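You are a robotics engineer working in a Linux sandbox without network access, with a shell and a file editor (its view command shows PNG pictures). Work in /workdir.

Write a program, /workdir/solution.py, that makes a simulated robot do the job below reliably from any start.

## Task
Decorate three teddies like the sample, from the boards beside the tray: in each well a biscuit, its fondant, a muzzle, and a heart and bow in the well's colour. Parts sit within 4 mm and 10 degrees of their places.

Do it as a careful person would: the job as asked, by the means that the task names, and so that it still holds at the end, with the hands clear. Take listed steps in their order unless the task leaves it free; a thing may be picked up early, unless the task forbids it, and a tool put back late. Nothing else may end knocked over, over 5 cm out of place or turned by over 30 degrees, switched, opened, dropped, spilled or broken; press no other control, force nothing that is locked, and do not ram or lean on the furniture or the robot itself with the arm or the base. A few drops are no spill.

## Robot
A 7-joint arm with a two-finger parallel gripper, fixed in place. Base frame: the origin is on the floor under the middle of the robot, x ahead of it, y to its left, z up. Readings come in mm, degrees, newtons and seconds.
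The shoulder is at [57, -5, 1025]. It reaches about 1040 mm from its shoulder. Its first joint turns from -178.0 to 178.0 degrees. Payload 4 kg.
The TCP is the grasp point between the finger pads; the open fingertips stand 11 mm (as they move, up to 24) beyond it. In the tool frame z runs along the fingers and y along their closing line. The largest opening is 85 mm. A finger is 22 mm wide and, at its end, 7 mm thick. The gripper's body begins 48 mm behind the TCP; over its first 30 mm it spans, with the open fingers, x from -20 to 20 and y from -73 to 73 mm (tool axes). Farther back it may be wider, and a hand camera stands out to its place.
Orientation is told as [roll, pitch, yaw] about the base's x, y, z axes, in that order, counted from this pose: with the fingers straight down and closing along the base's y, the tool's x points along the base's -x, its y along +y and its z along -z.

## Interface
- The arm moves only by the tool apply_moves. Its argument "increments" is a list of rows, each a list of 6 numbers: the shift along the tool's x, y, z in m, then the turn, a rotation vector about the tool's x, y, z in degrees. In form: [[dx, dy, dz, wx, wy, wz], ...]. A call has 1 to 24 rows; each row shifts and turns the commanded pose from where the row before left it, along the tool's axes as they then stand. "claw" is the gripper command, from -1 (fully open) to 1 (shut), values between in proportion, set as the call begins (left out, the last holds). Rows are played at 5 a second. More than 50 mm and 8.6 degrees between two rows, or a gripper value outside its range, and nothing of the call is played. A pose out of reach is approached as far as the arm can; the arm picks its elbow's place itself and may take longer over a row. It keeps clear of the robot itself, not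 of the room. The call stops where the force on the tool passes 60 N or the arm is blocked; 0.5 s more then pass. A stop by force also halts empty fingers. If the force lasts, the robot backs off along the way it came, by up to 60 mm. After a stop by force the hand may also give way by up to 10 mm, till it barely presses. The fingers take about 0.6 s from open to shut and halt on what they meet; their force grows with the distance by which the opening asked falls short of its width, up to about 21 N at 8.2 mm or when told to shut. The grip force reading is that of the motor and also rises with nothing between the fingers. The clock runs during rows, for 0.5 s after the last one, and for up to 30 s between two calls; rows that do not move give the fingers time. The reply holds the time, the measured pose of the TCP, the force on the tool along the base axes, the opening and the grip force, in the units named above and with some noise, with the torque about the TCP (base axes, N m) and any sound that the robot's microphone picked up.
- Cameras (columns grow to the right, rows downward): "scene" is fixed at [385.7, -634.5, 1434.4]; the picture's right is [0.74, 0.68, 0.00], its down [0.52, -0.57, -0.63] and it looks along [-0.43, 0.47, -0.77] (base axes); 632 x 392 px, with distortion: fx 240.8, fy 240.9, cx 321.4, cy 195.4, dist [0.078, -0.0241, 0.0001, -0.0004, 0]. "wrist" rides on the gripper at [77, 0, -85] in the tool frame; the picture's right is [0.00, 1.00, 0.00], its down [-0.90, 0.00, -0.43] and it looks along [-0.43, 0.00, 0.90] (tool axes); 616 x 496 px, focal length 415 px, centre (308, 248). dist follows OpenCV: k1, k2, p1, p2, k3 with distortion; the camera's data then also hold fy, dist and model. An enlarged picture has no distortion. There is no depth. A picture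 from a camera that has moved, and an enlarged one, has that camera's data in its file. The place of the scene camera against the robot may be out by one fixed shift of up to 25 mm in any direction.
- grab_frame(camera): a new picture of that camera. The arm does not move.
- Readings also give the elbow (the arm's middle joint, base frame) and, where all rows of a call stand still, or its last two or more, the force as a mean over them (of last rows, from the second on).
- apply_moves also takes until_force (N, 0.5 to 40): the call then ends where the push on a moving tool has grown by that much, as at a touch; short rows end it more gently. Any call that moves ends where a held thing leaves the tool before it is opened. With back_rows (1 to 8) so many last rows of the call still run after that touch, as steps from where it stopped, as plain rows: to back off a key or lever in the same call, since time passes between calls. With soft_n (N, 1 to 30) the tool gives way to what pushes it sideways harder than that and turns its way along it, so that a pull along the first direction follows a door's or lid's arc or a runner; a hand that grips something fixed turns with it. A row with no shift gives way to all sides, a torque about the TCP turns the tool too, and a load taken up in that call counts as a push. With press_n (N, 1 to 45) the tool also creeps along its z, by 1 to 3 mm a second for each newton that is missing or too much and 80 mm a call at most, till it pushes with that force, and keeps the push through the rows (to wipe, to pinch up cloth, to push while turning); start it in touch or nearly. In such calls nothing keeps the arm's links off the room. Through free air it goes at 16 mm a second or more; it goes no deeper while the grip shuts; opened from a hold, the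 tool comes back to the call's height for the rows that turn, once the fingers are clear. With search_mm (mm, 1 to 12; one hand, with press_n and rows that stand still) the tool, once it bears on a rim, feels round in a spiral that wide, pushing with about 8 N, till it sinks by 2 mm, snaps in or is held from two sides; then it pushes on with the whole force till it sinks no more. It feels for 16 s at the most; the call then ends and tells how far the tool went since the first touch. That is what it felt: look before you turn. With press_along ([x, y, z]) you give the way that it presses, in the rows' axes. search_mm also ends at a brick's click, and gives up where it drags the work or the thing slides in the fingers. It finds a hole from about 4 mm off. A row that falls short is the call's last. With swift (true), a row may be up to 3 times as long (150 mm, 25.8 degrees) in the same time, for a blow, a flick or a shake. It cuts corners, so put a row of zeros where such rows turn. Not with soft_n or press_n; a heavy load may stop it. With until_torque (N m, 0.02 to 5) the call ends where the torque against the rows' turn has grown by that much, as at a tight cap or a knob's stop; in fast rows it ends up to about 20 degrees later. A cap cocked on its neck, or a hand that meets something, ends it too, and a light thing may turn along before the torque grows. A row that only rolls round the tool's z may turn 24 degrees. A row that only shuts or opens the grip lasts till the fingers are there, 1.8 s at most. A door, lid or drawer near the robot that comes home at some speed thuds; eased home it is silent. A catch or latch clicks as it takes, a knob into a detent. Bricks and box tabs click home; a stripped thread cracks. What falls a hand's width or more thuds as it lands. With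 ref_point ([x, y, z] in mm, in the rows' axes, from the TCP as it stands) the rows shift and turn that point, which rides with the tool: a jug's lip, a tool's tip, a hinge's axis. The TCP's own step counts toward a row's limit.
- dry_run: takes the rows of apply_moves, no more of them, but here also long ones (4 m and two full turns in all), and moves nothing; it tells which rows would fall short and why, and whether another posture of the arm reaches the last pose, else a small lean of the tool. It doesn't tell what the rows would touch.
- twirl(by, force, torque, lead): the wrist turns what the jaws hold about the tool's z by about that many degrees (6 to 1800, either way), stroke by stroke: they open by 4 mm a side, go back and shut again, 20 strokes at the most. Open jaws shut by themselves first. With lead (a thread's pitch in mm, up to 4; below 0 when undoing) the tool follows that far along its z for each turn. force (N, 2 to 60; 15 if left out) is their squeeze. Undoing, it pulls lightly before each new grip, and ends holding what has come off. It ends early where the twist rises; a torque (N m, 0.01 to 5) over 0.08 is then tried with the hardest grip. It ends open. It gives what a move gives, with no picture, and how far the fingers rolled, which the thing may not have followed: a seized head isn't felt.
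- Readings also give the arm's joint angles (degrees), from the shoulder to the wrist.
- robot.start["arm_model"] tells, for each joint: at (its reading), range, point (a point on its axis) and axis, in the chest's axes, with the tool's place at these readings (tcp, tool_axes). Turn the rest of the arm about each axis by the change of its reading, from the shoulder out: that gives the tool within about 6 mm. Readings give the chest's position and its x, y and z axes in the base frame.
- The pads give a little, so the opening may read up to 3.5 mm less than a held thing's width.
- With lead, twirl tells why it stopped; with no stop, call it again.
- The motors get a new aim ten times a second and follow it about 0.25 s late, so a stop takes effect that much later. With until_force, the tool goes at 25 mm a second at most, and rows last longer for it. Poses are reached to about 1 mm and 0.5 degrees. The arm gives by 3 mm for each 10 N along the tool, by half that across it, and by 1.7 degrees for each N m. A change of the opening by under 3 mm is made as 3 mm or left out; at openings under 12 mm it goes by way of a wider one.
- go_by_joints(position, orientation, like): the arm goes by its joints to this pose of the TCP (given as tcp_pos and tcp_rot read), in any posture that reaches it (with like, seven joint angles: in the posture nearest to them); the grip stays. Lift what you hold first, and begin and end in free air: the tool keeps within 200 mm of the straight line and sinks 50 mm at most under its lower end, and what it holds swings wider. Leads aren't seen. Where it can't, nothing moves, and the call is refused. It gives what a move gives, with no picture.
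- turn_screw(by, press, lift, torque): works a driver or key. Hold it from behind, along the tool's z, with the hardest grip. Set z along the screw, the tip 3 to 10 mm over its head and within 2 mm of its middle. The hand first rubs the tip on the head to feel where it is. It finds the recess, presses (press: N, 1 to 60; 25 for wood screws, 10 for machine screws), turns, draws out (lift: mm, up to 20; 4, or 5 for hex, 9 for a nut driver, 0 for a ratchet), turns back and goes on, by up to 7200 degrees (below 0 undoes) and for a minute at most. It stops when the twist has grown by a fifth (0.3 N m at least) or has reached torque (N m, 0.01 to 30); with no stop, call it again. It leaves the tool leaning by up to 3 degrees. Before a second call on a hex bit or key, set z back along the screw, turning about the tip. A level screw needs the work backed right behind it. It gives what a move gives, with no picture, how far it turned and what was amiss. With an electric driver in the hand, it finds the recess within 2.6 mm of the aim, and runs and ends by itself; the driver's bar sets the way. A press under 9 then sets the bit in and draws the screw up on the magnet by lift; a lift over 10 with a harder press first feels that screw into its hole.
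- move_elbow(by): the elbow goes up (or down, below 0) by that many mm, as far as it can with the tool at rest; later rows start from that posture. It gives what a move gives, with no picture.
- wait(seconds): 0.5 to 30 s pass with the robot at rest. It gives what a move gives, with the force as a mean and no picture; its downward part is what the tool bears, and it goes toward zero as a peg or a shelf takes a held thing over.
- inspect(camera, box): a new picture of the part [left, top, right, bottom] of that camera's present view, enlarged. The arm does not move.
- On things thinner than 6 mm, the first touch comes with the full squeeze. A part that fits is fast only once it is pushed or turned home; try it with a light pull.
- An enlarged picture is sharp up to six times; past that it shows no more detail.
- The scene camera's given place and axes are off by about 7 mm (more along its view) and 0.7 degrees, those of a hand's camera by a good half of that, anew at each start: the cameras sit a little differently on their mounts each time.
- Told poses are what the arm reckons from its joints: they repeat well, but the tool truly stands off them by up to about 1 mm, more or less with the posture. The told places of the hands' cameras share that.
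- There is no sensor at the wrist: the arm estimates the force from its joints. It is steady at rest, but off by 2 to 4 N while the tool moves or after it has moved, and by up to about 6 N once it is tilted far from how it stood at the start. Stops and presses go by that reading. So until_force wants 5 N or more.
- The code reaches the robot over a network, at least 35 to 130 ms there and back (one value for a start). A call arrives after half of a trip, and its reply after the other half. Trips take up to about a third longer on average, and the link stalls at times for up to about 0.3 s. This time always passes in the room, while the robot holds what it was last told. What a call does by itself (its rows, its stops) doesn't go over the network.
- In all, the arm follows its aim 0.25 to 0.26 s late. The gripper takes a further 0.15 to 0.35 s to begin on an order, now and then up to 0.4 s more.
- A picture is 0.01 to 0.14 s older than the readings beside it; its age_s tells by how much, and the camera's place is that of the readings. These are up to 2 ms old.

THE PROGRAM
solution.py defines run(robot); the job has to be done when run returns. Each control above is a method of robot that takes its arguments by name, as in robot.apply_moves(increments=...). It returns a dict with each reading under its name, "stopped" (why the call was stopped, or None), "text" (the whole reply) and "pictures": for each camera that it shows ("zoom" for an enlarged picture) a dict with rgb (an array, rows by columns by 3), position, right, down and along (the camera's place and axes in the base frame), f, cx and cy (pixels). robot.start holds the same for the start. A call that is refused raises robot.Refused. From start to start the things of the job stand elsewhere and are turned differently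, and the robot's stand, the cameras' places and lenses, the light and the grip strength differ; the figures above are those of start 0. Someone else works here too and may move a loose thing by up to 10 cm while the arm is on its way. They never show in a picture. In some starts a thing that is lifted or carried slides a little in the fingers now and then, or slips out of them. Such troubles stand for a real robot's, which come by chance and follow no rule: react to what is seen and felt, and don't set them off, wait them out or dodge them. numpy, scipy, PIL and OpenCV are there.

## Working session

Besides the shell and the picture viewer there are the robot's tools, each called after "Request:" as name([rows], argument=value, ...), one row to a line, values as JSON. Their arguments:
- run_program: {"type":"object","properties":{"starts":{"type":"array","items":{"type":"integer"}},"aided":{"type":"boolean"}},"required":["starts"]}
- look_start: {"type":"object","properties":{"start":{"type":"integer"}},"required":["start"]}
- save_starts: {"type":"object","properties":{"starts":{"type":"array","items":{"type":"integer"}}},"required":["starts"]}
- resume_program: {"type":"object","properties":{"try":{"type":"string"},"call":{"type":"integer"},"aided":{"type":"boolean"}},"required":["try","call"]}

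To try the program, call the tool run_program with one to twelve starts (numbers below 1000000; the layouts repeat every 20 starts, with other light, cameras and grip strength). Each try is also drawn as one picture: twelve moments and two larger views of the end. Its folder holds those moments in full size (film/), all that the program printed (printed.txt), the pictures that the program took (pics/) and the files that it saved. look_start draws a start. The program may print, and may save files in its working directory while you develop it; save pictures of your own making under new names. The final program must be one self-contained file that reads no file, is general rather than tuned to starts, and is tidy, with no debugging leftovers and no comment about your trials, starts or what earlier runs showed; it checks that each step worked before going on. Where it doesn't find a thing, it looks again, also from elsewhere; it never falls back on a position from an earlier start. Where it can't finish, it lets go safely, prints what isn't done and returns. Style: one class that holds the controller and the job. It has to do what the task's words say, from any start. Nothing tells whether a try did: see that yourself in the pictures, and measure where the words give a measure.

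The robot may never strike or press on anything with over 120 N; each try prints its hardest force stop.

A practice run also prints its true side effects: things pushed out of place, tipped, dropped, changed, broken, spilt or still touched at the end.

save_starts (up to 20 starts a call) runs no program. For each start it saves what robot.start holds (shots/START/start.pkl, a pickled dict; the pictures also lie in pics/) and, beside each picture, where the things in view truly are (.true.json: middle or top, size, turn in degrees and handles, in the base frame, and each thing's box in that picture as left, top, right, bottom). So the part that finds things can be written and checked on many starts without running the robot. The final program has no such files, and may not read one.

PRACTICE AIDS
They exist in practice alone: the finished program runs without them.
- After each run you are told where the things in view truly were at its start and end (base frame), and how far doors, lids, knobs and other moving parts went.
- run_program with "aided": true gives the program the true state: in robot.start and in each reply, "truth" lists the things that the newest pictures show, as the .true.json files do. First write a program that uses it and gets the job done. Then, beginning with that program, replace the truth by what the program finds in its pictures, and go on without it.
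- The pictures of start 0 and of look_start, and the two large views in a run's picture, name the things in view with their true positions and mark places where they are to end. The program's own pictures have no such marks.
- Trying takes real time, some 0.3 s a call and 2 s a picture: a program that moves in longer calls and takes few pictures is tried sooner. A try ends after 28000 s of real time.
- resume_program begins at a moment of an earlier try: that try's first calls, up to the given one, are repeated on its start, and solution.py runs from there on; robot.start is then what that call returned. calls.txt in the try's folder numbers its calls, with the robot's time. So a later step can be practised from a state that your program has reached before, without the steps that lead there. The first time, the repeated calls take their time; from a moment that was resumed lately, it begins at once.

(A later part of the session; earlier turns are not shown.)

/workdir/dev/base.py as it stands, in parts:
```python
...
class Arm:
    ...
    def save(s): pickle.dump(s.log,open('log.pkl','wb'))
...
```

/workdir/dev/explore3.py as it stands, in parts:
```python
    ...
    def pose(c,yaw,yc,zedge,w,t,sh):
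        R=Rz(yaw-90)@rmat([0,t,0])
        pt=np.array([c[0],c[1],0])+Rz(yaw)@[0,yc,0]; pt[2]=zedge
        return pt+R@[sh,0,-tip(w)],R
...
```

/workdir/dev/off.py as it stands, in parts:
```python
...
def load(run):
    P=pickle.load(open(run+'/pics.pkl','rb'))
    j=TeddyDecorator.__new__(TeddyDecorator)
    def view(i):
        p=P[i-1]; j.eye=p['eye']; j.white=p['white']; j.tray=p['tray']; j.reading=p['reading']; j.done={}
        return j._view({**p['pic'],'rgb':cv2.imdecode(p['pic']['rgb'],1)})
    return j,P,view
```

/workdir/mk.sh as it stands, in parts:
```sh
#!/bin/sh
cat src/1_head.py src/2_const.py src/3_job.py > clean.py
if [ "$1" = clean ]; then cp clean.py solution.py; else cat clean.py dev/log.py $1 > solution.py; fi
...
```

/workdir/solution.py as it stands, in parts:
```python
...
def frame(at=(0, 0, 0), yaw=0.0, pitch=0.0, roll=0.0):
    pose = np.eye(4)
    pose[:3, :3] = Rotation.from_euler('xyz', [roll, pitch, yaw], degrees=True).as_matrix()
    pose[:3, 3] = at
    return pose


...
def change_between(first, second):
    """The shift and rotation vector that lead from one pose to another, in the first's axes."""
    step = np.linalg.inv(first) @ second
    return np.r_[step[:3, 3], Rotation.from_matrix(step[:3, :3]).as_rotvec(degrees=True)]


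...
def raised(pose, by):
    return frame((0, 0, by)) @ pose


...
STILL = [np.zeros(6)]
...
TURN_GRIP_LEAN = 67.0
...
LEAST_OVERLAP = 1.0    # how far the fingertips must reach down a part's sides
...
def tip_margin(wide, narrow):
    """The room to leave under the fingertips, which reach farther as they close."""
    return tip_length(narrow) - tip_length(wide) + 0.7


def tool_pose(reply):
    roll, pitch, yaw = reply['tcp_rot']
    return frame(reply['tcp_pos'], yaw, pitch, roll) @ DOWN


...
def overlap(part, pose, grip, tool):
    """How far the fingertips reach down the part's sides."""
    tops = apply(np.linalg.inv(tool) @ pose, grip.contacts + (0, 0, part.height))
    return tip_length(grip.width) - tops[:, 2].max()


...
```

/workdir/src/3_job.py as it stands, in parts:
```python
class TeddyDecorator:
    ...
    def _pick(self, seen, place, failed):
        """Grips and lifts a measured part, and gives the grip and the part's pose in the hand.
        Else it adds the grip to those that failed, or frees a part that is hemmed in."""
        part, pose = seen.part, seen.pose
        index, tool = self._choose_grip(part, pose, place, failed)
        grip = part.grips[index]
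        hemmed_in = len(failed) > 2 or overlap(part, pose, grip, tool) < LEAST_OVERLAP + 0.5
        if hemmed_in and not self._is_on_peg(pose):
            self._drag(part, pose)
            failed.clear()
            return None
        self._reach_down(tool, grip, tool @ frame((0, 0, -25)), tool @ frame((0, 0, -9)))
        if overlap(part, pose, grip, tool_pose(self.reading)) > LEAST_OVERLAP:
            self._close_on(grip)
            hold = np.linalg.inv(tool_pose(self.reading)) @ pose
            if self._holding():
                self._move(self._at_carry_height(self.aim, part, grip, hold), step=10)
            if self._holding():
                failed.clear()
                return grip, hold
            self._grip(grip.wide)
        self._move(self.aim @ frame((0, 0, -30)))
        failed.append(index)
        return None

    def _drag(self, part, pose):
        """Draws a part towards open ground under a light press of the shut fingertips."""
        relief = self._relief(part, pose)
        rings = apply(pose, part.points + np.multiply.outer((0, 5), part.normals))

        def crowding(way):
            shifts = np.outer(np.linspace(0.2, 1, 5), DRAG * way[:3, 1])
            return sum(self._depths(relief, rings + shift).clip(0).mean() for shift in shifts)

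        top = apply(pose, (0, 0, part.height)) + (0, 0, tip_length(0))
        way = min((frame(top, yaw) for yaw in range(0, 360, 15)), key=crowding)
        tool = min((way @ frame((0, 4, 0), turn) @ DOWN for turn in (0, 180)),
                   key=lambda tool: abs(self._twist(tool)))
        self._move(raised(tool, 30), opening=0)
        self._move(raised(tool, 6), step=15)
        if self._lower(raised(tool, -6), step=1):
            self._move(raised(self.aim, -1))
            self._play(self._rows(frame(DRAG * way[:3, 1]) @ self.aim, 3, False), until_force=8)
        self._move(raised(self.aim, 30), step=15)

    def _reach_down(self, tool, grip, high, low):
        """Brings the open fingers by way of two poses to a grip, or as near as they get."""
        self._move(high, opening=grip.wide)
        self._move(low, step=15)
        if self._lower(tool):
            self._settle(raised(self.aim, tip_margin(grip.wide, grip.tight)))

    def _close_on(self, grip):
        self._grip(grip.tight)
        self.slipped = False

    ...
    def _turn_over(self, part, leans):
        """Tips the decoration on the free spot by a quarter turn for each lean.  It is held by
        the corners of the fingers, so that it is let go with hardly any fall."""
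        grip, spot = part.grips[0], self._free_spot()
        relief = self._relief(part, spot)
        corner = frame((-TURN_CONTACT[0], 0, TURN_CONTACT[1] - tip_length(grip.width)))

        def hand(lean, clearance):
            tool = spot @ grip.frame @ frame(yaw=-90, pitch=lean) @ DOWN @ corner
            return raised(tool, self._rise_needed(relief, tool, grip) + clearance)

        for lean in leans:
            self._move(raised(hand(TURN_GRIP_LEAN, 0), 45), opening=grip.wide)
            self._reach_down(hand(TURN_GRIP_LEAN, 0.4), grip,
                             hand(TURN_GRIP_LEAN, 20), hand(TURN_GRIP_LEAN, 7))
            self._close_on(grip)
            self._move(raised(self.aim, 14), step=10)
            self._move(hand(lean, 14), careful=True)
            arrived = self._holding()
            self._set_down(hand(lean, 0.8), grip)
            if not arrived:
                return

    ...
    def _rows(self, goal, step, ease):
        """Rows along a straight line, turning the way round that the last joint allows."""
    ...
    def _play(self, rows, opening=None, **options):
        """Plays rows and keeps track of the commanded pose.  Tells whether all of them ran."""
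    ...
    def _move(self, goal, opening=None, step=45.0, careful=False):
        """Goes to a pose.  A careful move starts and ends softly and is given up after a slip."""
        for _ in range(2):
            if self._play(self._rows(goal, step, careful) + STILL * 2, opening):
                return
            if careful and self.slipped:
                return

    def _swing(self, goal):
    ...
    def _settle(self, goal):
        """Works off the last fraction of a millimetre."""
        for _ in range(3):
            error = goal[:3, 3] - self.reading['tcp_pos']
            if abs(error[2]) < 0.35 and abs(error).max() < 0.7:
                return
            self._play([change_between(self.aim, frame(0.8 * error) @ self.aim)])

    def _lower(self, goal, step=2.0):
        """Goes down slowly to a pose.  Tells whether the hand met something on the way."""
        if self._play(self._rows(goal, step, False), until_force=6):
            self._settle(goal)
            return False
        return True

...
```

```bash
cd /workdir && cp -r src src_v6 && python - <<'E'
import re
p='src/3_job.py'; s=open(p).read()
def rep(a,b):
    global s
    assert s.count(a)==1,(s.count(a),a)
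    s=s.replace(a,b)
rep('''        self._reach_down(tool, grip, tool @ frame((0, 0, -25)), tool @ frame((0, 0, -9)))
        if overlap(part, pose, grip, tool_pose(self.reading)) > LEAST_OVERLAP:
''','''        if (self._reach_down(tool, grip, tool @ frame((0, 0, -25)), tool @ frame((0, 0, -9)))
                and overlap(part, pose, grip, tool_pose(self.reading)) > LEAST_OVERLAP):
''')
rep('''        self._move(raised(tool, 30), opening=0)
        self._move(raised(tool, 6), step=15)
        if self._lower(raised(tool, -6), step=1):
''','''        if (self._move(raised(tool, 30), opening=0) and self._move(raised(tool, 6), step=15)
                and self._lower(raised(tool, -6), step=1)):
''')
rep('''        """Brings the open fingers by way of two poses to a grip, or as near as they get."""
        self._move(high, opening=grip.wide)
        self._move(low, step=15)
        if self._lower(tool):
            self._settle(raised(self.aim, tip_margin(grip.wide, grip.tight)))
''','''        """Brings the open fingers by way of two poses to a grip, or as near as they get.
        Tells whether both poses were reached."""
        reached = self._move(high, opening=grip.wide) and self._move(low, step=15)
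        if reached and self._lower(tool):
            self._settle(raised(self.aim, tip_margin(grip.wide, grip.tight)))
        return reached
''')
rep('''            self._reach_down(hand(TURN_GRIP_LEAN, 0.4), grip,
                             hand(TURN_GRIP_LEAN, 20), hand(TURN_GRIP_LEAN, 7))
            self._close_on(grip)
''','''            if not self._reach_down(hand(TURN_GRIP_LEAN, 0.4), grip,
                                    hand(TURN_GRIP_LEAN, 20), hand(TURN_GRIP_LEAN, 7)):
                self._move(raised(self.aim, 30), step=15)
                return
            self._close_on(grip)
''')
rep('''        """Goes to a pose.  A careful move starts and ends softly and is given up after a slip."""
        for _ in range(2):
            if self._play(self._rows(goal, step, careful) + STILL * 2, opening):
                return
            if careful and self.slipped:
                return
''','''        """Goes to a pose and tells whether the hand got there.  A careful move starts and ends
        softly and is given up after a slip."""
        for _ in range(2):
            ran = self._play(self._rows(goal, step, careful) + STILL * 2, opening)
            if ran or (careful and self.slipped):
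                break
        return abs(change_between(self.aim, goal)).max() < 3
''')
open(p,'w').write(s)
E
./mk.sh clean && awk 'length>100' solution.py | wc -l; grep -n "print" solution.py
```

```text
0
262:def footprints(width, opening):
362:            print('Cannot go on:', error)
365:        print('Not done: ' + ', '.join(missing) if missing else 'All three teddies are decorated.')
622:        points = np.vstack([apply(hold, part.points), *footprints(grip.width, grip.width)])
666:        return self._depths(relief, apply(tool, footprints(grip.width, grip.wide))).max()
```

```bash
cd /workdir && ls -d runs/*start20[01]; d=$(ls -d runs/*start200 | tail -1); ls $d; ls $d/film | head -20; ls dev; cat dev/digest.py
```

```text
runs/026_start200
runs/026_start201
calls.txt
film
film.png
pics
printed.txt
solution.py
00_0s.png
01_26s.png
02_49s.png
03_76s.png
04_101s.png
05_129s.png
06_163s.png
07_211s.png
08_267s.png
09_334s.png
10_413s.png
11_502s.png
base.py
cal.pkl
cal2.pkl
calm.py
crop.py
dent.py
digest.py
drop.py
explore1.py
explore2.py
explore3.py
explore4.py
explore5.py
explore6.py
explore7.py
explore8.py
geo.py
geo2.py
log.py
mont.py
nasty.py
off.py
outl.pkl
show.py
t1.py
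t10.py
t11.py
t12.py
t2.py
t3.py
t4.py
t5.py
t6.py
t7.py
t8.py
t9.py
v1.py
v2.py
x1.py
x19.npy
x2.py
x3.py
x4.py
x5.py
x6.py
x7.py
zm.py
import sys,re
for run in sys.argv[1:]:
    print('==',run); line=''
    for l in open(run+'/log.txt'):
        m=re.match(r'\s*\d+ c\d+ p(\d+) (.*)',l); p,t=m[1],m[2].strip()
        tru=re.search(r'true\(\S+ \S+ z(\d+)-\d+ y\S+ t(\d+)',t)
        if t.startswith('FILL'):
            if ':' in line and re.search('[DSxU!?]',line.split(':',1)[1]): print(line)
            line=t[5:]+':'
        elif 'DROP' in t: line+=' D'
        elif 'DRAG' in t: line+=' DRAG'
        elif 'SLIP' in t: line+=' S'
        elif 'stop touch' in t: line+=' T'
        elif '!! stop' in t: line+=' !'+t[8:30]
        elif 'measure' in t:
            e=re.search(r'measure \S+ \S+ (None|\(\S+ \S+ (\S+) y\S+ t(\S+)\))',t); d=re.search(r'\[(.*)\]',t)
            tr='(%d,t%s)'%(int(tru[1])-755,tru[2]) if tru else '()'
            if 'DOWN' in t or 'EDGE' in t: line+=f' p{p}{tr}'+t.split()[-1].lower()
            elif e[1]=='None': line+=f' ?p{p}{tr}'
            elif d: d=[float(x) for x in d[1].split()]; line+=' =%.1f/%d'%((d[0]**2+d[1]**2)**.5,d[2])+(tr if tru and int(tru[2])>2 else '')
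            elif tr!='(7,t0)': line+=f' p{p}{tr}'+('~t%d'%float(e[3]) if abs(float(e[3])-int(tru[2]))>3 else '') if tru else f' p{p}()'
        elif 'TURN' in t: line+=' U'+t[-1]
        elif t.startswith('choose'):
            w=t.split()
            if w[1]!='0' or float(w[5])<3.9: line+=f' g{w[1]}/{w[5]}'
        elif 'pick failed' in t: line+=' x'
        elif 'reopened' in t: line+=' !reopen'+''.join(re.findall(r"\d|'\w\w",t)).replace("'",'')
        elif 'tray moved' in t: line+=' !tray'+t.split()[3]
        elif 'fill failed' in t: line+=' !FAIL'
    print(line)
```

Request:
run_program(starts=[300,301,302,303,304])

```text
start 300: the program ran to its end; ended at 539 s after 391 calls; force stops 0; side effects: none; picture: runs/039_start300/film.png
truly, at the start (base frame, mm): teddy tray middle [463.0, 505.0, 754.0], turned -38.0 degrees; bare teddy biscuit middle [195.0, 785.0, 765.0], turned -45.0 degrees; fondant teddy cover middle [612.0, 364.0, 764.0], turned -43.0 degrees; sugar muzzle middle [184.0, 658.0, 764.0], turned -45.0 degrees; tummy heart middle [661.0, 208.0, 764.0], turned -43.0 degrees; sugar bow middle [553.0, 267.0, 765.0], turned -43.0 degrees; bare teddy biscuit middle [253.0, 727.0, 765.0], turned -45.0 degrees; fondant teddy cover middle [673.0, 309.0, 764.0], turned -43.0 degrees; sugar muzzle middle [216.0, 627.0, 764.0], turned -45.0 degrees; tummy heart middle [544.0, 316.0, 764.0], turned -43.0 degrees; sugar bow middle [612.0, 213.0, 765.0], turned -43.0 degrees; bare teddy biscuit middle [311.0, 669.0, 765.0], turned -45.0 degrees; fondant teddy cover middle [733.0, 253.0, 764.0], turned -43.0 degrees; sugar muzzle middle [248.0, 595.0, 764.0], turned -45.0 degrees; tummy heart middle [602.0, 262.0, 764.0],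 turned -43.0 degrees; sugar bow middle [671.0, 159.0, 764.0], turned -43.0 degrees
truly, at the end (base frame, mm): teddy tray middle [463.0, 505.0, 754.0], turned -38.0 degrees; bare teddy biscuit middle [398.0, 561.0, 758.0], turned -39.0 degrees; fondant teddy cover middle [398.0, 562.0, 763.0], turned -39.0 degrees; sugar muzzle middle [401.0, 567.0, 767.0], turned -38.0 degrees; tummy heart middle [388.0, 549.0, 767.0], turned -40.0 degrees; sugar bow middle [412.0, 579.0, 767.0], turned -37.0 degrees; bare teddy biscuit middle [466.0, 508.0, 758.0], turned -38.0 degrees; fondant teddy cover middle [467.0, 509.0, 763.0], turned -38.0 degrees; sugar muzzle middle [470.0, 513.0, 767.0], turned -38.0 degrees; tummy heart middle [457.0, 496.0, 767.0], turned -41.0 degrees; sugar bow middle [481.0, 526.0, 767.0], turned -38.0 degrees; bare teddy biscuit middle [534.0, 456.0, 758.0], turned -37.0 degrees; fondant teddy cover middle [534.0, 456.0, 763.0], turned -38.0 degrees; sugar muzzle middle [538.0, 461.0, 767.0], turned -38.0 degrees; tummy heart middle [524.0, 444.0, 767.0], turned -40.0 degrees; sugar bow middle [549.0, 474.0, 767.0], turned -38.0 degrees
truly, parts that move: pink gift box lid turns from 0 (shut) to 125 (open) degrees: -0 at the start, -0 to -0 on the way, -0 at the end; kitchen scale tare button slides from 0 (shut) to 2 (open) mm: -0 at the start, -0 to -0 on the way, -0 at the end
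All three teddies are decorated.

start 301: the program ran to its end; ended at 497 s after 373 calls; force stops 0; side effects: none; picture: runs/039_start301/film.png
truly, at the start (base frame, mm): teddy tray middle [463.0, 442.0, 754.0], turned -53.0 degrees; bare teddy biscuit middle [180.0, 729.0, 765.0], turned -49.0 degrees; fondant teddy cover middle [613.0, 294.0, 764.0], turned -45.0 degrees; sugar muzzle middle [161.0, 604.0, 764.0], turned -49.0 degrees; bare teddy biscuit middle [234.0, 668.0, 765.0], turned -49.0 degrees; fondant teddy cover middle [671.0, 235.0, 764.0], turned -45.0 degrees; sugar muzzle middle [190.0, 570.0, 764.0], turned -49.0 degrees; bare teddy biscuit middle [288.0, 606.0, 765.0], turned -49.0 degrees; fondant teddy cover middle [729.0, 177.0, 764.0], turned -45.0 degrees; sugar muzzle middle [220.0, 536.0, 764.0], turned -49.0 degrees; sample teddy middle [110.0, 665.0, 763.0], turned -49.0 degrees; biscuit board middle [195.0, 633.0, 756.0], turned -49.0 degrees
truly, at the end (base frame, mm): teddy tray middle [463.0, 442.0, 754.0], turned -53.0 degrees; bare teddy biscuit middle [415.0, 514.0, 758.0], turned -53.0 degrees; fondant teddy cover middle [415.0, 514.0, 763.0], turned -54.0 degrees; sugar muzzle middle [419.0, 519.0, 767.0], turned -53.0 degrees; tummy heart middle [401.0, 504.0, 767.0], turned -56.0 degrees; sugar bow middle [433.0, 527.0, 767.0], turned -53.0 degrees; bare teddy biscuit middle [466.0, 444.0, 758.0], turned -52.0 degrees; fondant teddy cover middle [466.0, 445.0, 763.0], turned -52.0 degrees; sugar muzzle middle [471.0, 449.0, 767.0], turned -53.0 degrees; tummy heart middle [454.0, 435.0, 767.0], turned -55.0 degrees; sugar bow middle [484.0, 458.0, 767.0], turned -52.0 degrees; bare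 teddy biscuit middle [519.0, 376.0, 758.0], turned -52.0 degrees; fondant teddy cover middle [519.0, 376.0, 763.0], turned -53.0 degrees; sugar muzzle middle [523.0, 380.0, 767.0], turned -53.0 degrees; tummy heart middle [506.0, 366.0, 767.0], turned -54.0 degrees; sugar bow middle [537.0, 389.0, 767.0], turned -52.0 degrees
truly, parts that move: pink gift box lid turns from 0 (shut) to 125 (open) degrees: -0 at the start, -0 to -0 on the way, -0 at the end; kitchen scale tare button slides from 0 (shut) to 2 (open) mm: -0 at the start, -0 to -0 on the way, -0 at the end
All three teddies are decorated.

start 302: the program ran to its end; ended at 486 s after 370 calls; force stops 0; side effects: none; picture: runs/039_start302/film.png
truly, at the start (base frame, mm): teddy tray middle [465.0, 310.0, 754.0], turned -55.0 degrees; bare teddy biscuit middle [203.0, 612.0, 765.0], turned -39.0 degrees; fondant teddy cover middle [654.0, 192.0, 764.0], turned -47.0 degrees; sugar muzzle middle [205.0, 485.0, 764.0], turned -39.0 degrees; tummy heart middle [692.0, 33.0, 764.0], turned -47.0 degrees; sugar bow middle [588.0, 99.0, 765.0], turned -47.0 degrees; bare teddy biscuit middle [266.0, 560.0, 765.0], turned -39.0 degrees; fondant teddy cover middle [711.0, 133.0, 764.0], turned -47.0 degrees; sugar muzzle middle [240.0, 456.0, 764.0], turned -39.0 degrees; tummy heart middle [582.0, 149.0, 764.0], turned -47.0 degrees; sugar bow middle [643.0, 41.0, 765.0], turned -47.0 degrees; bare teddy biscuit middle [330.0, 508.0, 765.0], turned -39.0 degrees; fondant teddy cover middle [767.0, 73.0, 764.0], turned -47.0 degrees; sugar muzzle middle [275.0, 428.0, 764.0], turned -39.0 degrees; tummy heart middle [637.0, 91.0, 764.0], turned -47.0 degrees; sugar bow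 middle [698.0, -17.0, 764.0], turned -47.0 degrees
truly, at the end (base frame, mm): teddy tray middle [465.0, 310.0, 754.0], turned -55.0 degrees; bare teddy biscuit middle [419.0, 383.0, 758.0], turned -55.0 degrees; fondant teddy cover middle [418.0, 383.0, 763.0], turned -55.0 degrees; sugar muzzle middle [423.0, 387.0, 767.0], turned -55.0 degrees; tummy heart middle [404.0, 373.0, 767.0], turned -57.0 degrees; sugar bow middle [438.0, 395.0, 767.0], turned -55.0 degrees; bare teddy biscuit middle [469.0, 312.0, 758.0], turned -55.0 degrees; fondant teddy cover middle [469.0, 313.0, 763.0], turned -55.0 degrees; sugar muzzle middle [474.0, 316.0, 767.0], turned -55.0 degrees; tummy heart middle [456.0, 303.0, 767.0], turned -58.0 degrees; sugar bow middle [488.0, 326.0, 767.0], turned -54.0 degrees; bare teddy biscuit middle [519.0, 242.0, 758.0], turned -55.0 degrees; fondant teddy cover middle [518.0, 242.0, 763.0], turned -55.0 degrees; sugar muzzle middle [523.0, 245.0, 767.0], turned -55.0 degrees; tummy heart middle [505.0, 232.0, 767.0], turned -57.0 degrees; sugar bow middle [536.0, 255.0, 767.0], turned -54.0 degrees
truly, parts that move: kitchen scale tare button slides from 0 (shut) to 2 (open) mm: -0 at the start, -0 to -0 on the way, -0 at the end
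All three teddies are decorated.

start 303: the program ran to its end; ended at 504 s after 383 calls; force stops 0; side effects: none; picture: runs/039_start303/film.png
truly, at the start (base frame, mm): teddy tray middle [389.0, 408.0, 754.0], turned -47.0 degrees; bare teddy biscuit middle [144.0, 705.0, 765.0], turned -52.0 degrees; fondant teddy cover middle [553.0, 265.0, 764.0], turned -39.0 degrees; sugar muzzle middle [119.0, 581.0, 764.0], turned -52.0 degrees; tummy heart middle [611.0, 112.0, 764.0], turned -39.0 degrees; sugar bow middle [499.0, 165.0, 765.0], turned -39.0 degrees; bare teddy biscuit middle [195.0, 641.0, 765.0], turned -52.0 degrees; fondant teddy cover middle [617.0, 213.0, 764.0], turned -39.0 degrees; sugar muzzle middle [147.0, 545.0, 764.0], turned -52.0 degrees; tummy heart middle [487.0, 213.0, 764.0], turned -39.0 degrees; sugar bow middle [561.0, 114.0, 765.0], turned -39.0 degrees; bare teddy biscuit middle [246.0, 577.0, 765.0], turned -52.0 degrees; fondant teddy cover middle [680.0, 161.0, 764.0], turned -39.0 degrees; sugar muzzle middle [175.0, 510.0, 764.0], turned -52.0 degrees; tummy heart middle [549.0, 163.0, 764.0], turned -39.0 degrees; sugar bow middle [623.0, 63.0, 764.0], turned -39.0 degrees
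truly, at the end (base frame, mm): teddy tray middle [389.0, 408.0, 754.0], turned -47.0 degrees; bare teddy biscuit middle [334.0, 473.0, 758.0], turned -47.0 degrees; fondant teddy cover middle [334.0, 474.0, 763.0], turned -47.0 degrees; sugar muzzle middle [338.0, 478.0, 767.0], turned -47.0 degrees; tummy heart middle [322.0, 462.0, 767.0], turned -49.0 degrees; sugar bow middle [351.0, 489.0, 767.0], turned -47.0 degrees; bare teddy biscuit middle [392.0, 411.0, 758.0], turned -47.0 degrees; fondant teddy cover middle [392.0, 411.0, 763.0], turned -47.0 degrees; sugar muzzle middle [397.0, 415.0, 767.0], turned -47.0 degrees; tummy heart middle [380.0, 401.0, 767.0], turned -49.0 degrees; sugar bow middle [409.0, 426.0, 767.0], turned -47.0 degrees; bare teddy biscuit middle [451.0, 348.0, 758.0], turned -47.0 degrees; fondant teddy cover middle [451.0, 347.0, 763.0], turned -47.0 degrees; sugar muzzle middle [455.0, 351.0, 767.0], turned -47.0 degrees; tummy heart middle [440.0, 337.0, 767.0], turned -49.0 degrees; sugar bow middle [468.0, 362.0, 767.0], turned -47.0 degrees
truly, parts that move: kitchen scale tare button slides from 0 (shut) to 2 (open) mm: -0 at the start, -0 to -0 on the way, -0 at the end; pink gift box lid turns from 0 (shut) to 125 (open) degrees: -0 at the start, -0 to -0 on the way, -0 at the end
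All three teddies are decorated.

start 304: the program ran to its end; ended at 522 s after 381 calls; force stops 0; side effects: none; picture: runs/039_start304/film.png
truly, at the start (base frame, mm): teddy tray middle [407.0, 411.0, 754.0], turned -35.0 degrees; bare teddy biscuit middle [148.0, 677.0, 765.0], turned -42.0 degrees; fondant teddy cover middle [594.0, 261.0, 764.0], turned -45.0 degrees; tummy heart middle [637.0, 102.0, 764.0], turned -45.0 degrees; sugar bow middle [531.0, 166.0, 765.0], turned -45.0 degrees; bare teddy biscuit middle [209.0, 622.0, 765.0], turned -42.0 degrees; fondant teddy cover middle [652.0, 203.0, 764.0], turned -45.0 degrees; tummy heart middle [524.0, 215.0, 764.0], turned -45.0 degrees; sugar bow middle [587.0, 109.0, 765.0], turned -45.0 degrees; bare teddy biscuit middle [269.0, 566.0, 765.0], turned -42.0 degrees; fondant teddy cover middle [710.0, 145.0, 764.0], turned -45.0 degrees; tummy heart middle [580.0, 159.0, 764.0], turned -45.0 degrees; sugar bow middle [644.0, 53.0, 764.0], turned -45.0 degrees; drying board middle [616.0, 166.0, 756.0], turned -45.0 degrees; kitchen scale tare button middle [786.0, 188.0, 769.0], slid to -0.0 (shut 0.0, open 2.0)
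truly, at the end (base frame, mm): teddy tray middle [407.0, 411.0, 754.0], turned -35.0 degrees; bare teddy biscuit middle [340.0, 464.0, 758.0], turned -36.0 degrees; fondant teddy cover middle [340.0, 464.0, 763.0], turned -36.0 degrees; sugar muzzle middle [343.0, 470.0, 767.0], turned -36.0 degrees; tummy heart middle [331.0, 451.0, 767.0], turned -37.0 degrees; sugar bow middle [353.0, 482.0, 767.0], turned -35.0 degrees; bare teddy biscuit middle [411.0, 414.0, 758.0], turned -35.0 degrees; fondant teddy cover middle [410.0, 414.0, 763.0], turned -35.0 degrees; sugar muzzle middle [414.0, 420.0, 767.0], turned -25.0 degrees; tummy heart middle [401.0, 401.0, 767.0], turned -37.0 degrees; sugar bow middle [423.0, 432.0, 767.0], turned -35.0 degrees; bare teddy biscuit middle [480.0, 364.0, 758.0], turned -34.0 degrees; fondant teddy cover middle [480.0, 365.0, 763.0], turned -35.0 degrees; sugar muzzle middle [483.0, 370.0, 767.0], turned -35.0 degrees; tummy heart middle [471.0, 352.0, 767.0], turned -36.0 degrees; sugar bow middle [493.0, 383.0, 767.0], turned -34.0 degrees
truly, parts that move: kitchen scale tare button slides from 0 (shut) to 2 (open) mm: -0 at the start, -0 to -0 on the way, -0 at the end; pink gift box lid turns from 0 (shut) to 125 (open) degrees: -0 at the start, -0 to -0 on the way, -0 at the end
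All three teddies are decorated.
```

```bash
cd /workdir && cmp solution.py runs/039_start304/solution.py && echo same; grep -rh -A12 '"sugar muzzle"' shots/0/pics/*wrist*.true.json shots/0/pics/*scene*.true.json 2>/dev/null | head -30 | tr -d '\n ' | cut -c1-600; echo; cat runs/039_start304/printed.txt | cut -c1-200
```

```text
same

All three teddies are decorated.
```

View /workdir/runs/039_start304/film.png

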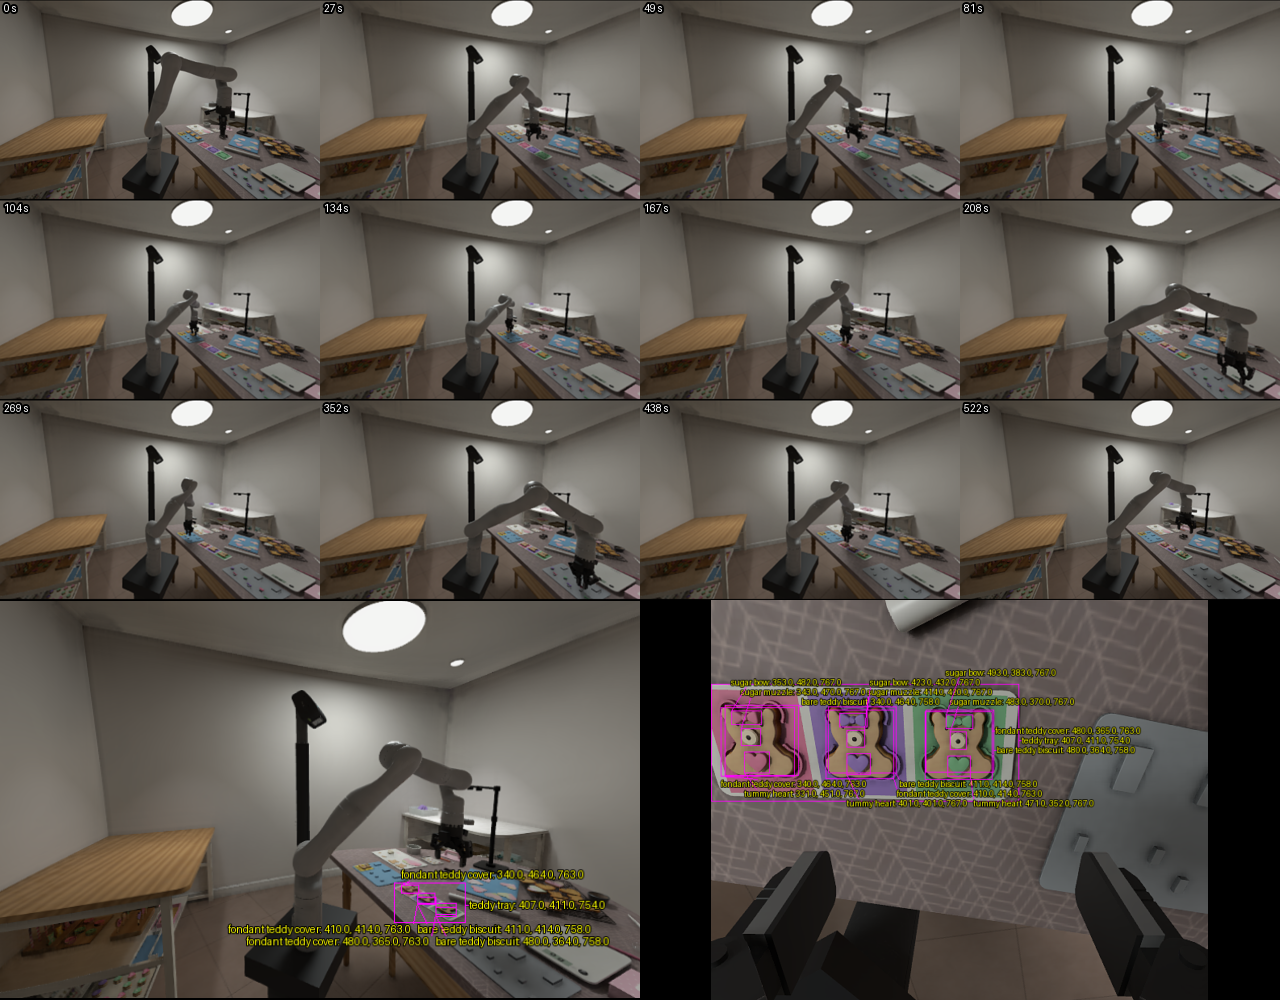

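```bash
cd /workdir && python - <<'E'
import json,glob
for f in sorted(glob.glob('shots/*/pics/*.true.json'))[:8]:
    d=json.load(open(f)); d=d if isinstance(d,list) else d.get('things',d)
    m=[t for t in d if isinstance(t,dict) and t.get('name')=='sugar muzzle']
    if m: print(f,m[0]); break
E
ls runs/039_start304/pics | wc -l; ls runs/039_start304/pics | grep png | sed -n 40,75p | tr '\n' ' '
```

```text
shots/1/pics/000_scene.true.json {'name': 'sugar muzzle', 'centre': [161.0, 604.0, 764.0], 'size': [14.0, 14.0, 5.0], 'yaw': -49.0, 'tilt': 0, 'foot_top_z': [762.0, 767.0]}
230
154_wrist.png 156_wrist.png 159_wrist.png 161_wrist.png 169_wrist.png 178_wrist.png 180_wrist.png 183_wrist.png 185_wrist.png 196_wrist.png 204_wrist.png 206_wrist.png 208_wrist.png 211_wrist.png 219_wrist.png 221_wrist.png 224_wrist.png 226_wrist.png 228_wrist.png 237_wrist.png 243_wrist.png 245_wrist.png 247_wrist.png 249_wrist.png 257_wrist.png 264_wrist.png 266_wrist.png 268_wrist.png 270_wrist.png 271_zoom.png 273_wrist.png 283_wrist.png 289_wrist.png 290_zoom.png 292_wrist.png 295_wrist.png 
```

```bash
cd /workdir && python - <<'E'
from PIL import Image, ImageDraw
ids=[206,208,211,219,221,224,226,228,237,243,245,247]
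W=Image.new('RGB',(4*400,3*322))
for k,i in enumerate(ids):
    im=Image.open(f'runs/039_start304/pics/{i}_wrist.png').resize((400,322)); ImageDraw.Draw(im).text((4,4),str(i),fill='yellow'); W.paste(im,(k%4*400,k//4*322))
W.save('pics/a.png')
E
```

```text
(no output)
```

View /workdir/pics/a.png

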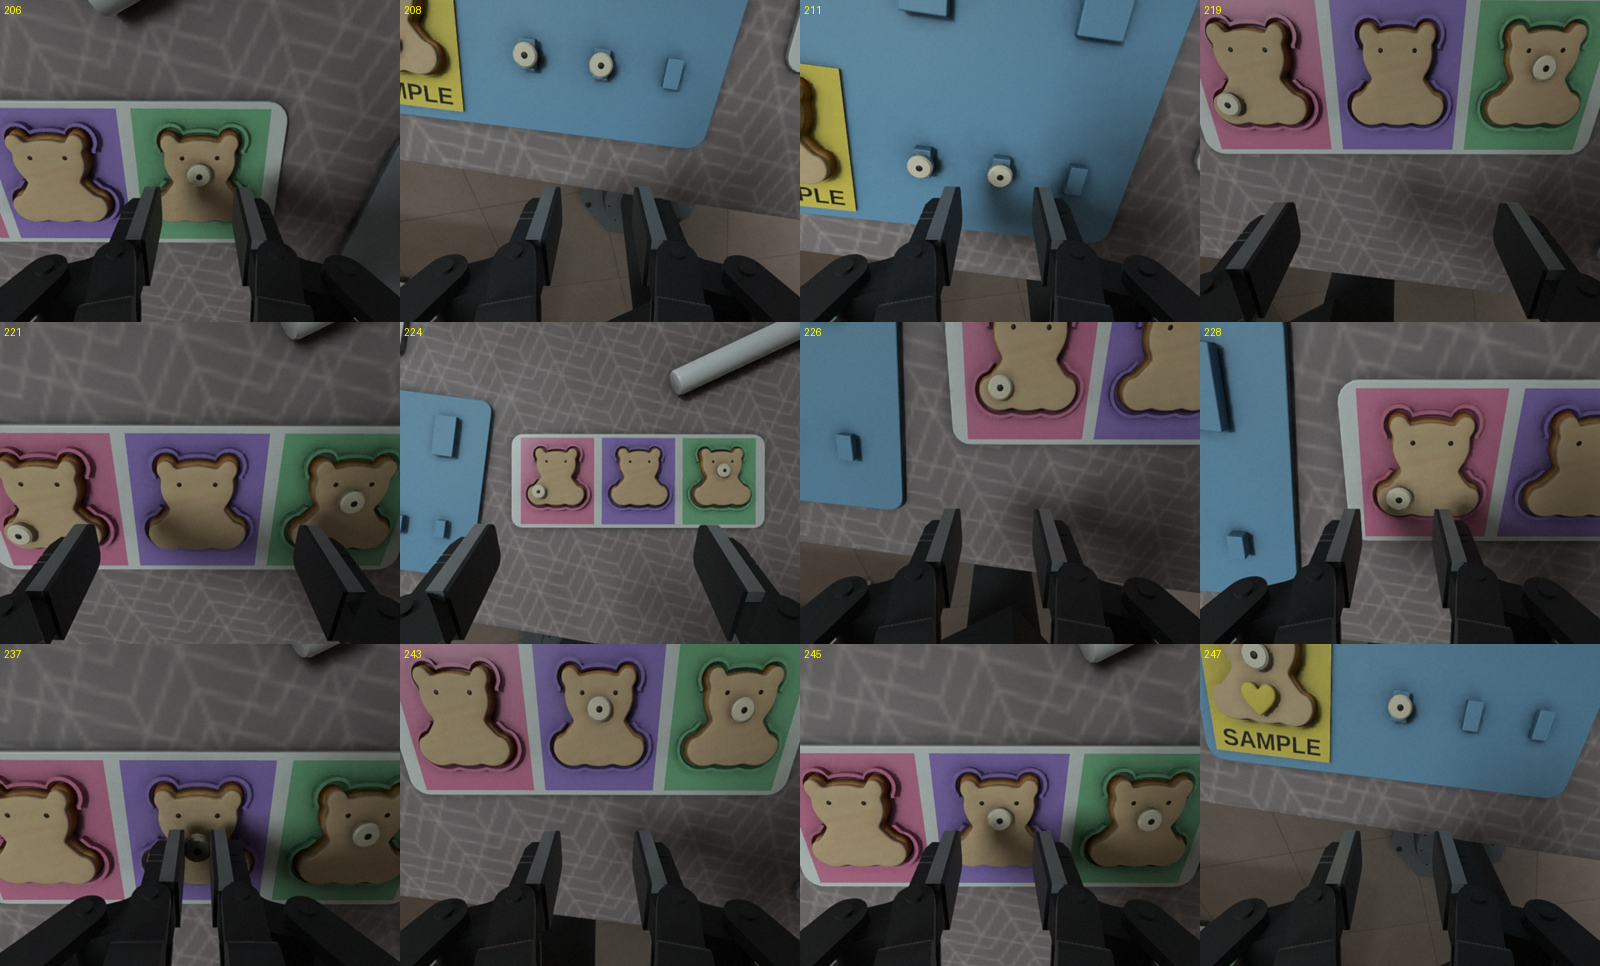

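```bash
cd /workdir && cat > dev/ends.py <<'E'
import numpy as np,sys
# each line: start, tray x y yaw, then for three wells biscuit, fondant, muzzle, heart, bow as x y yaw
Y=[0,0,7,-15.5,22.5]; P=[360,360,0,360,180]; N=['bis','fon','muz','hea','bow']
for l in open(sys.argv[1]):
    if not l.strip(): continue
    v=np.array(l.replace(',',' ').split(),float); s=int(v[0]); t=v[1:4]; q=v[4:].reshape(15,3)
    a=np.radians(t[2]); R=np.array([[np.cos(a),np.sin(a)],[-np.sin(a),np.cos(a)]]); D=[];A=[];used=set()
    for i,p in enumerate(q):
        k=i%5; x,y=R@(p[:2]-t[:2]); w=int(round(x/86)); used.add((k,w))
        D.append(np.hypot(x-86*w,y-4-Y[k])); A.append(abs((p[2]-t[2]+P[k]/2)%P[k]-P[k]/2) if P[k] else 0)
    print(s,'places',len(used),'worst %.1f mm (%s) %d deg (%s)'%(max(D),N[np.argmax(D)%5],max(A),N[np.argmax(A)%5]))
E
cat > dev/e1.txt <<'E'
300 463 505 -38 398 561 -39 398 562 -39 401 567 -38 388 549 -40 412 579 -37 466 508 -38 467 509 -38 470 513 -38 457 496 -41 481 526 -38 534 456 -37 534 456 -38 538 461 -38 524 444 -40 549 474 -38
301 463 442 -53 415 514 -53 415 514 -54 419 519 -53 401 504 -56 433 527 -53 466 444 -52 466 445 -52 471 449 -53 454 435 -55 484 458 -52 519 376 -52 519 376 -53 523 380 -53 506 366 -54 537 389 -52
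302 465 310 -55 419 383 -55 418 383 -55 423 387 -55 404 373 -57 438 395 -55 469 312 -55 469 313 -55 474 316 -55 456 303 -58 488 326 -54 519 242 -55 518 242 -55 523 245 -55 505 232 -57 536 255 -54
303 389 408 -47 334 473 -47 334 474 -47 338 478 -47 322 462 -49 351 489 -47 392 411 -47 392 411 -47 397 415 -47 380 401 -49 409 426 -47 451 348 -47 451 347 -47 455 351 -47 440 337 -49 468 362 -47
304 407 411 -35 340 464 -36 340 464 -36 343 470 -36 331 451 -37 353 482 -35 411 414 -35 410 414 -35 414 420 -25 401 401 -37 423 432 -35 480 364 -34 480 365 -35 483 370 -35 471 352 -36 493 383 -34
E
python dev/ends.py dev/e1.txt
```

```text
300 places 15 worst 2.2 mm (bow) 3 deg (hea)
301 places 15 worst 2.0 mm (muz) 3 deg (hea)
302 places 15 worst 2.4 mm (hea) 3 deg (hea)
303 places 15 worst 1.8 mm (muz) 2 deg (hea)
304 places 15 worst 1.7 mm (bis) 2 deg (hea)
```

Request:
run_program(starts=[305,306,307,308,309])

```text
start 305: the program ran to its end; ended at 512 s after 384 calls; force stops 0; side effects: none; picture: runs/040_start305/film.png
truly, at the start (base frame, mm): teddy tray middle [536.0, 328.0, 754.0], turned -48.0 degrees; bare teddy biscuit middle [299.0, 609.0, 765.0], turned -49.0 degrees; fondant teddy cover middle [700.0, 189.0, 764.0], turned -37.0 degrees; sugar muzzle middle [279.0, 484.0, 764.0], turned -49.0 degrees; tummy heart middle [764.0, 38.0, 764.0], turned -37.0 degrees; sugar bow middle [650.0, 86.0, 765.0], turned -37.0 degrees; bare teddy biscuit middle [353.0, 547.0, 765.0], turned -49.0 degrees; fondant teddy cover middle [766.0, 140.0, 764.0], turned -37.0 degrees; sugar muzzle middle [308.0, 450.0, 764.0], turned -49.0 degrees; tummy heart middle [636.0, 134.0, 764.0], turned -37.0 degrees; sugar bow middle [714.0, 38.0,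 765.0], turned -37.0 degrees; bare teddy biscuit middle [406.0, 485.0, 765.0], turned -49.0 degrees; fondant teddy cover middle [831.0, 90.0, 764.0], turned -37.0 degrees; sugar muzzle middle [338.0, 416.0, 764.0], turned -49.0 degrees; tummy heart middle [700.0, 86.0, 764.0], turned -37.0 degrees; sugar bow middle [778.0, -10.0, 764.0], turned -37.0 degrees
truly, at the end (base frame, mm): teddy tray middle [573.0, 370.0, 754.0], turned -49.0 degrees; bare teddy biscuit middle [519.0, 437.0, 758.0], turned -48.0 degrees; fondant teddy cover middle [519.0, 437.0, 763.0], turned -48.0 degrees; sugar muzzle middle [525.0, 441.0, 767.0], turned -49.0 degrees; tummy heart middle [508.0, 425.0, 767.0], turned -50.0 degrees; sugar bow middle [538.0, 452.0, 767.0], turned -48.0 degrees; bare teddy biscuit middle [576.0, 372.0, 758.0], turned -49.0 degrees; fondant teddy cover middle [576.0, 373.0, 763.0], turned -49.0 degrees; sugar muzzle middle [582.0, 377.0, 767.0], turned -49.0 degrees; tummy heart middle [565.0, 362.0, 767.0], turned -50.0 degrees; sugar bow middle [593.0, 388.0, 767.0], turned -48.0 degrees; bare teddy biscuit middle [633.0, 308.0, 758.0], turned -49.0 degrees; fondant teddy cover middle [633.0, 307.0, 763.0], turned -49.0 degrees; sugar muzzle middle [638.0, 312.0, 767.0], turned -49.0 degrees; tummy heart middle [621.0, 296.0, 767.0], turned -51.0 degrees; sugar bow middle [650.0, 322.0, 767.0], turned -49.0 degrees
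All three teddies are decorated.

start 306: the program ran to its end; ended at 506 s after 377 calls; force stops 0; side effects: none; picture: runs/040_start306/film.png
truly, at the start (base frame, mm): teddy tray middle [438.0, 437.0, 754.0], turned -48.0 degrees; bare teddy biscuit middle [195.0, 714.0, 765.0], turned -45.0 degrees; fondant teddy cover middle [594.0, 303.0, 764.0], turned -41.0 degrees; sugar muzzle middle [185.0, 588.0, 764.0], turned -45.0 degrees; tummy heart middle [649.0, 148.0, 764.0], turned -41.0 degrees; sugar bow middle [538.0, 204.0, 765.0], turned -41.0 degrees; bare teddy biscuit middle [253.0, 656.0, 765.0], turned -45.0 degrees; fondant teddy cover middle [656.0, 250.0, 764.0], turned -41.0 degrees; sugar muzzle middle [216.0, 556.0, 764.0], turned -45.0 degrees; tummy heart middle [527.0, 252.0, 764.0], turned -41.0 degrees; sugar bow middle [599.0, 152.0, 765.0], turned -41.0 degrees; bare teddy biscuit middle [311.0, 598.0, 765.0], turned -45.0 degrees; fondant teddy cover middle [719.0, 196.0, 764.0], turned -41.0 degrees; sugar muzzle middle [248.0, 524.0, 764.0], turned -45.0 degrees; tummy heart middle [588.0, 200.0, 764.0], turned -41.0 degrees; sugar bow middle [660.0, 99.0, 764.0], turned -41.0 degrees
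truly, at the end (base frame, mm): teddy tray middle [438.0, 437.0, 754.0], turned -48.0 degrees; bare teddy biscuit middle [384.0, 505.0, 758.0], turned -48.0 degrees; fondant teddy cover middle [384.0, 505.0, 763.0], turned -48.0 degrees; sugar muzzle middle [388.0, 510.0, 767.0], turned -48.0 degrees; tummy heart middle [372.0, 494.0, 767.0], turned -50.0 degrees; sugar bow middle [401.0, 520.0, 767.0], turned -48.0 degrees; bare teddy biscuit middle [441.0, 439.0, 758.0], turned -48.0 degrees; fondant teddy cover middle [441.0, 439.0, 763.0], turned -48.0 degrees; sugar muzzle middle [446.0, 444.0, 767.0], turned -48.0 degrees; tummy heart middle [430.0, 429.0, 767.0], turned -50.0 degrees; sugar bow middle [459.0, 454.0, 767.0], turned -48.0 degrees; bare teddy biscuit middle [499.0, 375.0, 758.0], turned -49.0 degrees; fondant teddy cover middle [499.0, 375.0, 763.0], turned -49.0 degrees; sugar muzzle middle [503.0, 380.0, 767.0], turned -49.0 degrees; tummy heart middle [486.0, 365.0, 767.0], turned -50.0 degrees; sugar bow middle [516.0, 390.0, 767.0], turned -48.0 degrees
All three teddies are decorated.

start 307: the program ran to its end; ended at 513 s after 389 calls; force stops 0; side effects: none; picture: runs/040_start307/film.png
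truly, at the start (base frame, mm): teddy tray middle [525.0, 380.0, 754.0], turned -44.0 degrees; bare teddy biscuit middle [270.0, 639.0, 765.0], turned -49.0 degrees; fondant teddy cover middle [675.0, 214.0, 764.0], turned -39.0 degrees; sugar muzzle middle [251.0, 514.0, 764.0], turned -49.0 degrees; tummy heart middle [735.0, 61.0, 764.0], turned -39.0 degrees; sugar bow middle [623.0, 113.0, 765.0], turned -39.0 degrees; bare teddy biscuit middle [324.0, 577.0, 765.0], turned -49.0 degrees; fondant teddy cover middle [739.0, 163.0, 764.0], turned -39.0 degrees; sugar muzzle middle [280.0, 480.0, 764.0], turned -49.0 degrees; tummy heart middle [610.0, 161.0, 764.0], turned -39.0 degrees; sugar bow middle [685.0, 63.0, 765.0], turned -39.0 degrees; bare teddy biscuit middle [378.0, 515.0, 765.0], turned -49.0 degrees; fondant teddy cover middle [803.0, 111.0, 764.0], turned -39.0 degrees; sugar muzzle middle [310.0, 446.0, 764.0], turned -49.0 degrees; tummy heart middle [672.0, 111.0, 764.0], turned -39.0 degrees; sugar bow middle [748.0, 13.0, 764.0], turned -39.0 degrees
truly, at the end (base frame, mm): teddy tray middle [526.0, 380.0, 754.0], turned -44.0 degrees; bare teddy biscuit middle [467.0, 444.0, 758.0], turned -44.0 degrees; fondant teddy cover middle [467.0, 444.0, 763.0], turned -44.0 degrees; sugar muzzle middle [472.0, 447.0, 767.0], turned -45.0 degrees; tummy heart middle [456.0, 432.0, 767.0], turned -45.0 degrees; sugar bow middle [483.0, 460.0, 767.0], turned -43.0 degrees; bare teddy biscuit middle [528.0, 384.0, 758.0], turned -45.0 degrees; fondant teddy cover middle [529.0, 383.0, 763.0], turned -44.0 degrees; sugar muzzle middle [533.0, 387.0, 767.0], turned -66.0 degrees; tummy heart middle [518.0, 372.0, 767.0], turned -46.0 degrees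; sugar bow middle [544.0, 400.0, 767.0], turned -44.0 degrees; bare teddy biscuit middle [589.0, 322.0, 758.0], turned -44.0 degrees; fondant teddy cover middle [591.0, 324.0, 763.0], turned -44.0 degrees; sugar muzzle middle [595.0, 329.0, 767.0], turned -44.0 degrees; tummy heart middle [579.0, 312.0, 767.0], turned -46.0 degrees; sugar bow middle [607.0, 341.0, 767.0], turned -43.0 degrees
All three teddies are decorated.

start 308: the program ran to its end; ended at 600 s after 457 calls; force stops 0; side effects: none; picture: runs/040_start308/film.png
truly, at the start (base frame, mm): teddy tray middle [552.0, 323.0, 754.0], turned -58.0 degrees; bare teddy biscuit middle [300.0, 614.0, 765.0], turned -51.0 degrees; fondant teddy cover middle [705.0, 179.0, 764.0], turned -38.0 degrees; sugar muzzle middle [277.0, 489.0, 764.0], turned -51.0 degrees; tummy heart middle [768.0, 27.0, 764.0], turned -38.0 degrees; sugar bow middle [654.0, 77.0, 765.0], turned -38.0 degrees; bare teddy biscuit middle [352.0, 550.0, 765.0], turned -51.0 degrees; fondant teddy cover middle [770.0, 129.0, 764.0], turned -38.0 degrees; sugar muzzle middle [306.0, 454.0, 764.0], turned -51.0 degrees; tummy heart middle [641.0, 125.0, 764.0], turned -38.0 degrees; sugar bow middle [718.0, 28.0, 765.0], turned -38.0 degrees; bare teddy biscuit middle [404.0, 487.0, 765.0], turned -51.0 degrees; fondant teddy cover middle [835.0, 79.0, 764.0], turned -38.0 degrees; sugar muzzle middle [335.0, 419.0, 764.0], turned -51.0 degrees; tummy heart middle [704.0, 76.0, 764.0], turned -38.0 degrees; sugar bow middle [781.0, -21.0, 764.0], turned -38.0 degrees
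truly, at the end (base frame, mm): teddy tray middle [553.0, 323.0, 754.0], turned -58.0 degrees; bare teddy biscuit middle [511.0, 400.0, 758.0], turned -58.0 degrees; fondant teddy cover middle [512.0, 401.0, 763.0], turned -58.0 degrees; sugar muzzle middle [517.0, 403.0, 767.0], turned -38.0 degrees; tummy heart middle [497.0, 392.0, 767.0], turned -59.0 degrees; sugar bow middle [530.0, 411.0, 767.0], turned -58.0 degrees; bare teddy biscuit middle [556.0, 326.0, 758.0], turned -58.0 degrees; fondant teddy cover middle [557.0, 326.0, 763.0], turned -59.0 degrees; sugar muzzle middle [560.0, 329.0, 767.0], turned -59.0 degrees; tummy heart middle [543.0, 318.0, 767.0], turned -60.0 degrees; sugar bow middle [576.0, 339.0, 767.0], turned -58.0 degrees; bare teddy biscuit middle [601.0, 253.0, 758.0], turned -59.0 degrees; fondant teddy cover middle [601.0, 253.0, 763.0], turned -59.0 degrees; sugar muzzle middle [607.0, 257.0, 767.0], turned -59.0 degrees; tummy heart middle [587.0, 244.0, 767.0], turned -60.0 degrees; sugar bow middle [620.0, 264.0, 767.0], turned -59.0 degrees
truly, parts that move: kitchen scale tare button slides from 0 (shut) to 2 (open) mm: -0 at the start, -0 to -0 on the way, -0 at the end; pink gift box lid turns from 0 (shut) to 125 (open) degrees: -0 at the start, -0 to -0 on the way, -0 at the end
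All three teddies are decorated.

start 309: the program ran to its end; ended at 490 s after 382 calls; force stops 0; side effects: none; picture: runs/040_start309/film.png
truly, at the start (base frame, mm): teddy tray middle [438.0, 395.0, 754.0], turned -47.0 degrees; bare teddy biscuit middle [176.0, 655.0, 765.0], turned -41.0 degrees; fondant teddy cover middle [620.0, 229.0, 764.0], turned -49.0 degrees; tummy heart middle [652.0, 68.0, 764.0], turned -49.0 degrees; sugar bow middle [550.0, 139.0, 765.0], turned -49.0 degrees; bare teddy biscuit middle [238.0, 601.0, 765.0], turned -41.0 degrees; fondant teddy cover middle [674.0, 167.0, 764.0], turned -49.0 degrees; sugar muzzle middle [209.0, 499.0, 764.0], turned -41.0 degrees; tummy heart middle [547.0, 188.0, 764.0], turned -49.0 degrees; sugar bow middle [603.0, 78.0, 765.0], turned -49.0 degrees; bare teddy biscuit middle [300.0, 548.0, 765.0], turned -41.0 degrees; fondant teddy cover middle [728.0, 106.0, 764.0], turned -49.0 degrees; sugar muzzle middle [243.0, 469.0, 764.0], turned -41.0 degrees; tummy heart middle [599.0, 128.0, 764.0], turned -49.0 degrees; sugar bow middle [656.0, 18.0, 764.0], turned -49.0 degrees; biscuit board middle [204.0, 562.0, 756.0], turned -41.0 degrees
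truly, at the end (base frame, mm): teddy tray middle [438.0, 395.0, 754.0], turned -47.0 degrees; bare teddy biscuit middle [382.0, 462.0, 758.0], turned -47.0 degrees; fondant teddy cover middle [382.0, 461.0, 763.0], turned -47.0 degrees; sugar muzzle middle [387.0, 465.0, 767.0], turned -47.0 degrees; tummy heart middle [371.0, 451.0, 767.0], turned -47.0 degrees; sugar bow middle [399.0, 476.0, 767.0], turned -46.0 degrees; bare teddy biscuit middle [441.0, 399.0, 758.0], turned -47.0 degrees; fondant teddy cover middle [441.0, 399.0, 763.0], turned -47.0 degrees; sugar muzzle middle [445.0, 403.0, 767.0], turned -45.0 degrees; tummy heart middle [430.0, 388.0, 767.0], turned -49.0 degrees; sugar bow middle [457.0, 414.0, 767.0], turned -46.0 degrees; bare teddy biscuit middle [499.0, 334.0, 758.0], turned -47.0 degrees; fondant teddy cover middle [500.0, 335.0, 763.0], turned -47.0 degrees; sugar muzzle middle [505.0, 340.0, 767.0], turned -45.0 degrees; tummy heart middle [488.0, 324.0, 767.0], turned -47.0 degrees; sugar bow middle [516.0, 351.0, 767.0], turned -46.0 degrees
truly, parts that move: kitchen scale tare button slides from 0 (shut) to 2 (open) mm: -0 at the start, -0 to -0 on the way, -0 at the end
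All three teddies are decorated.
```

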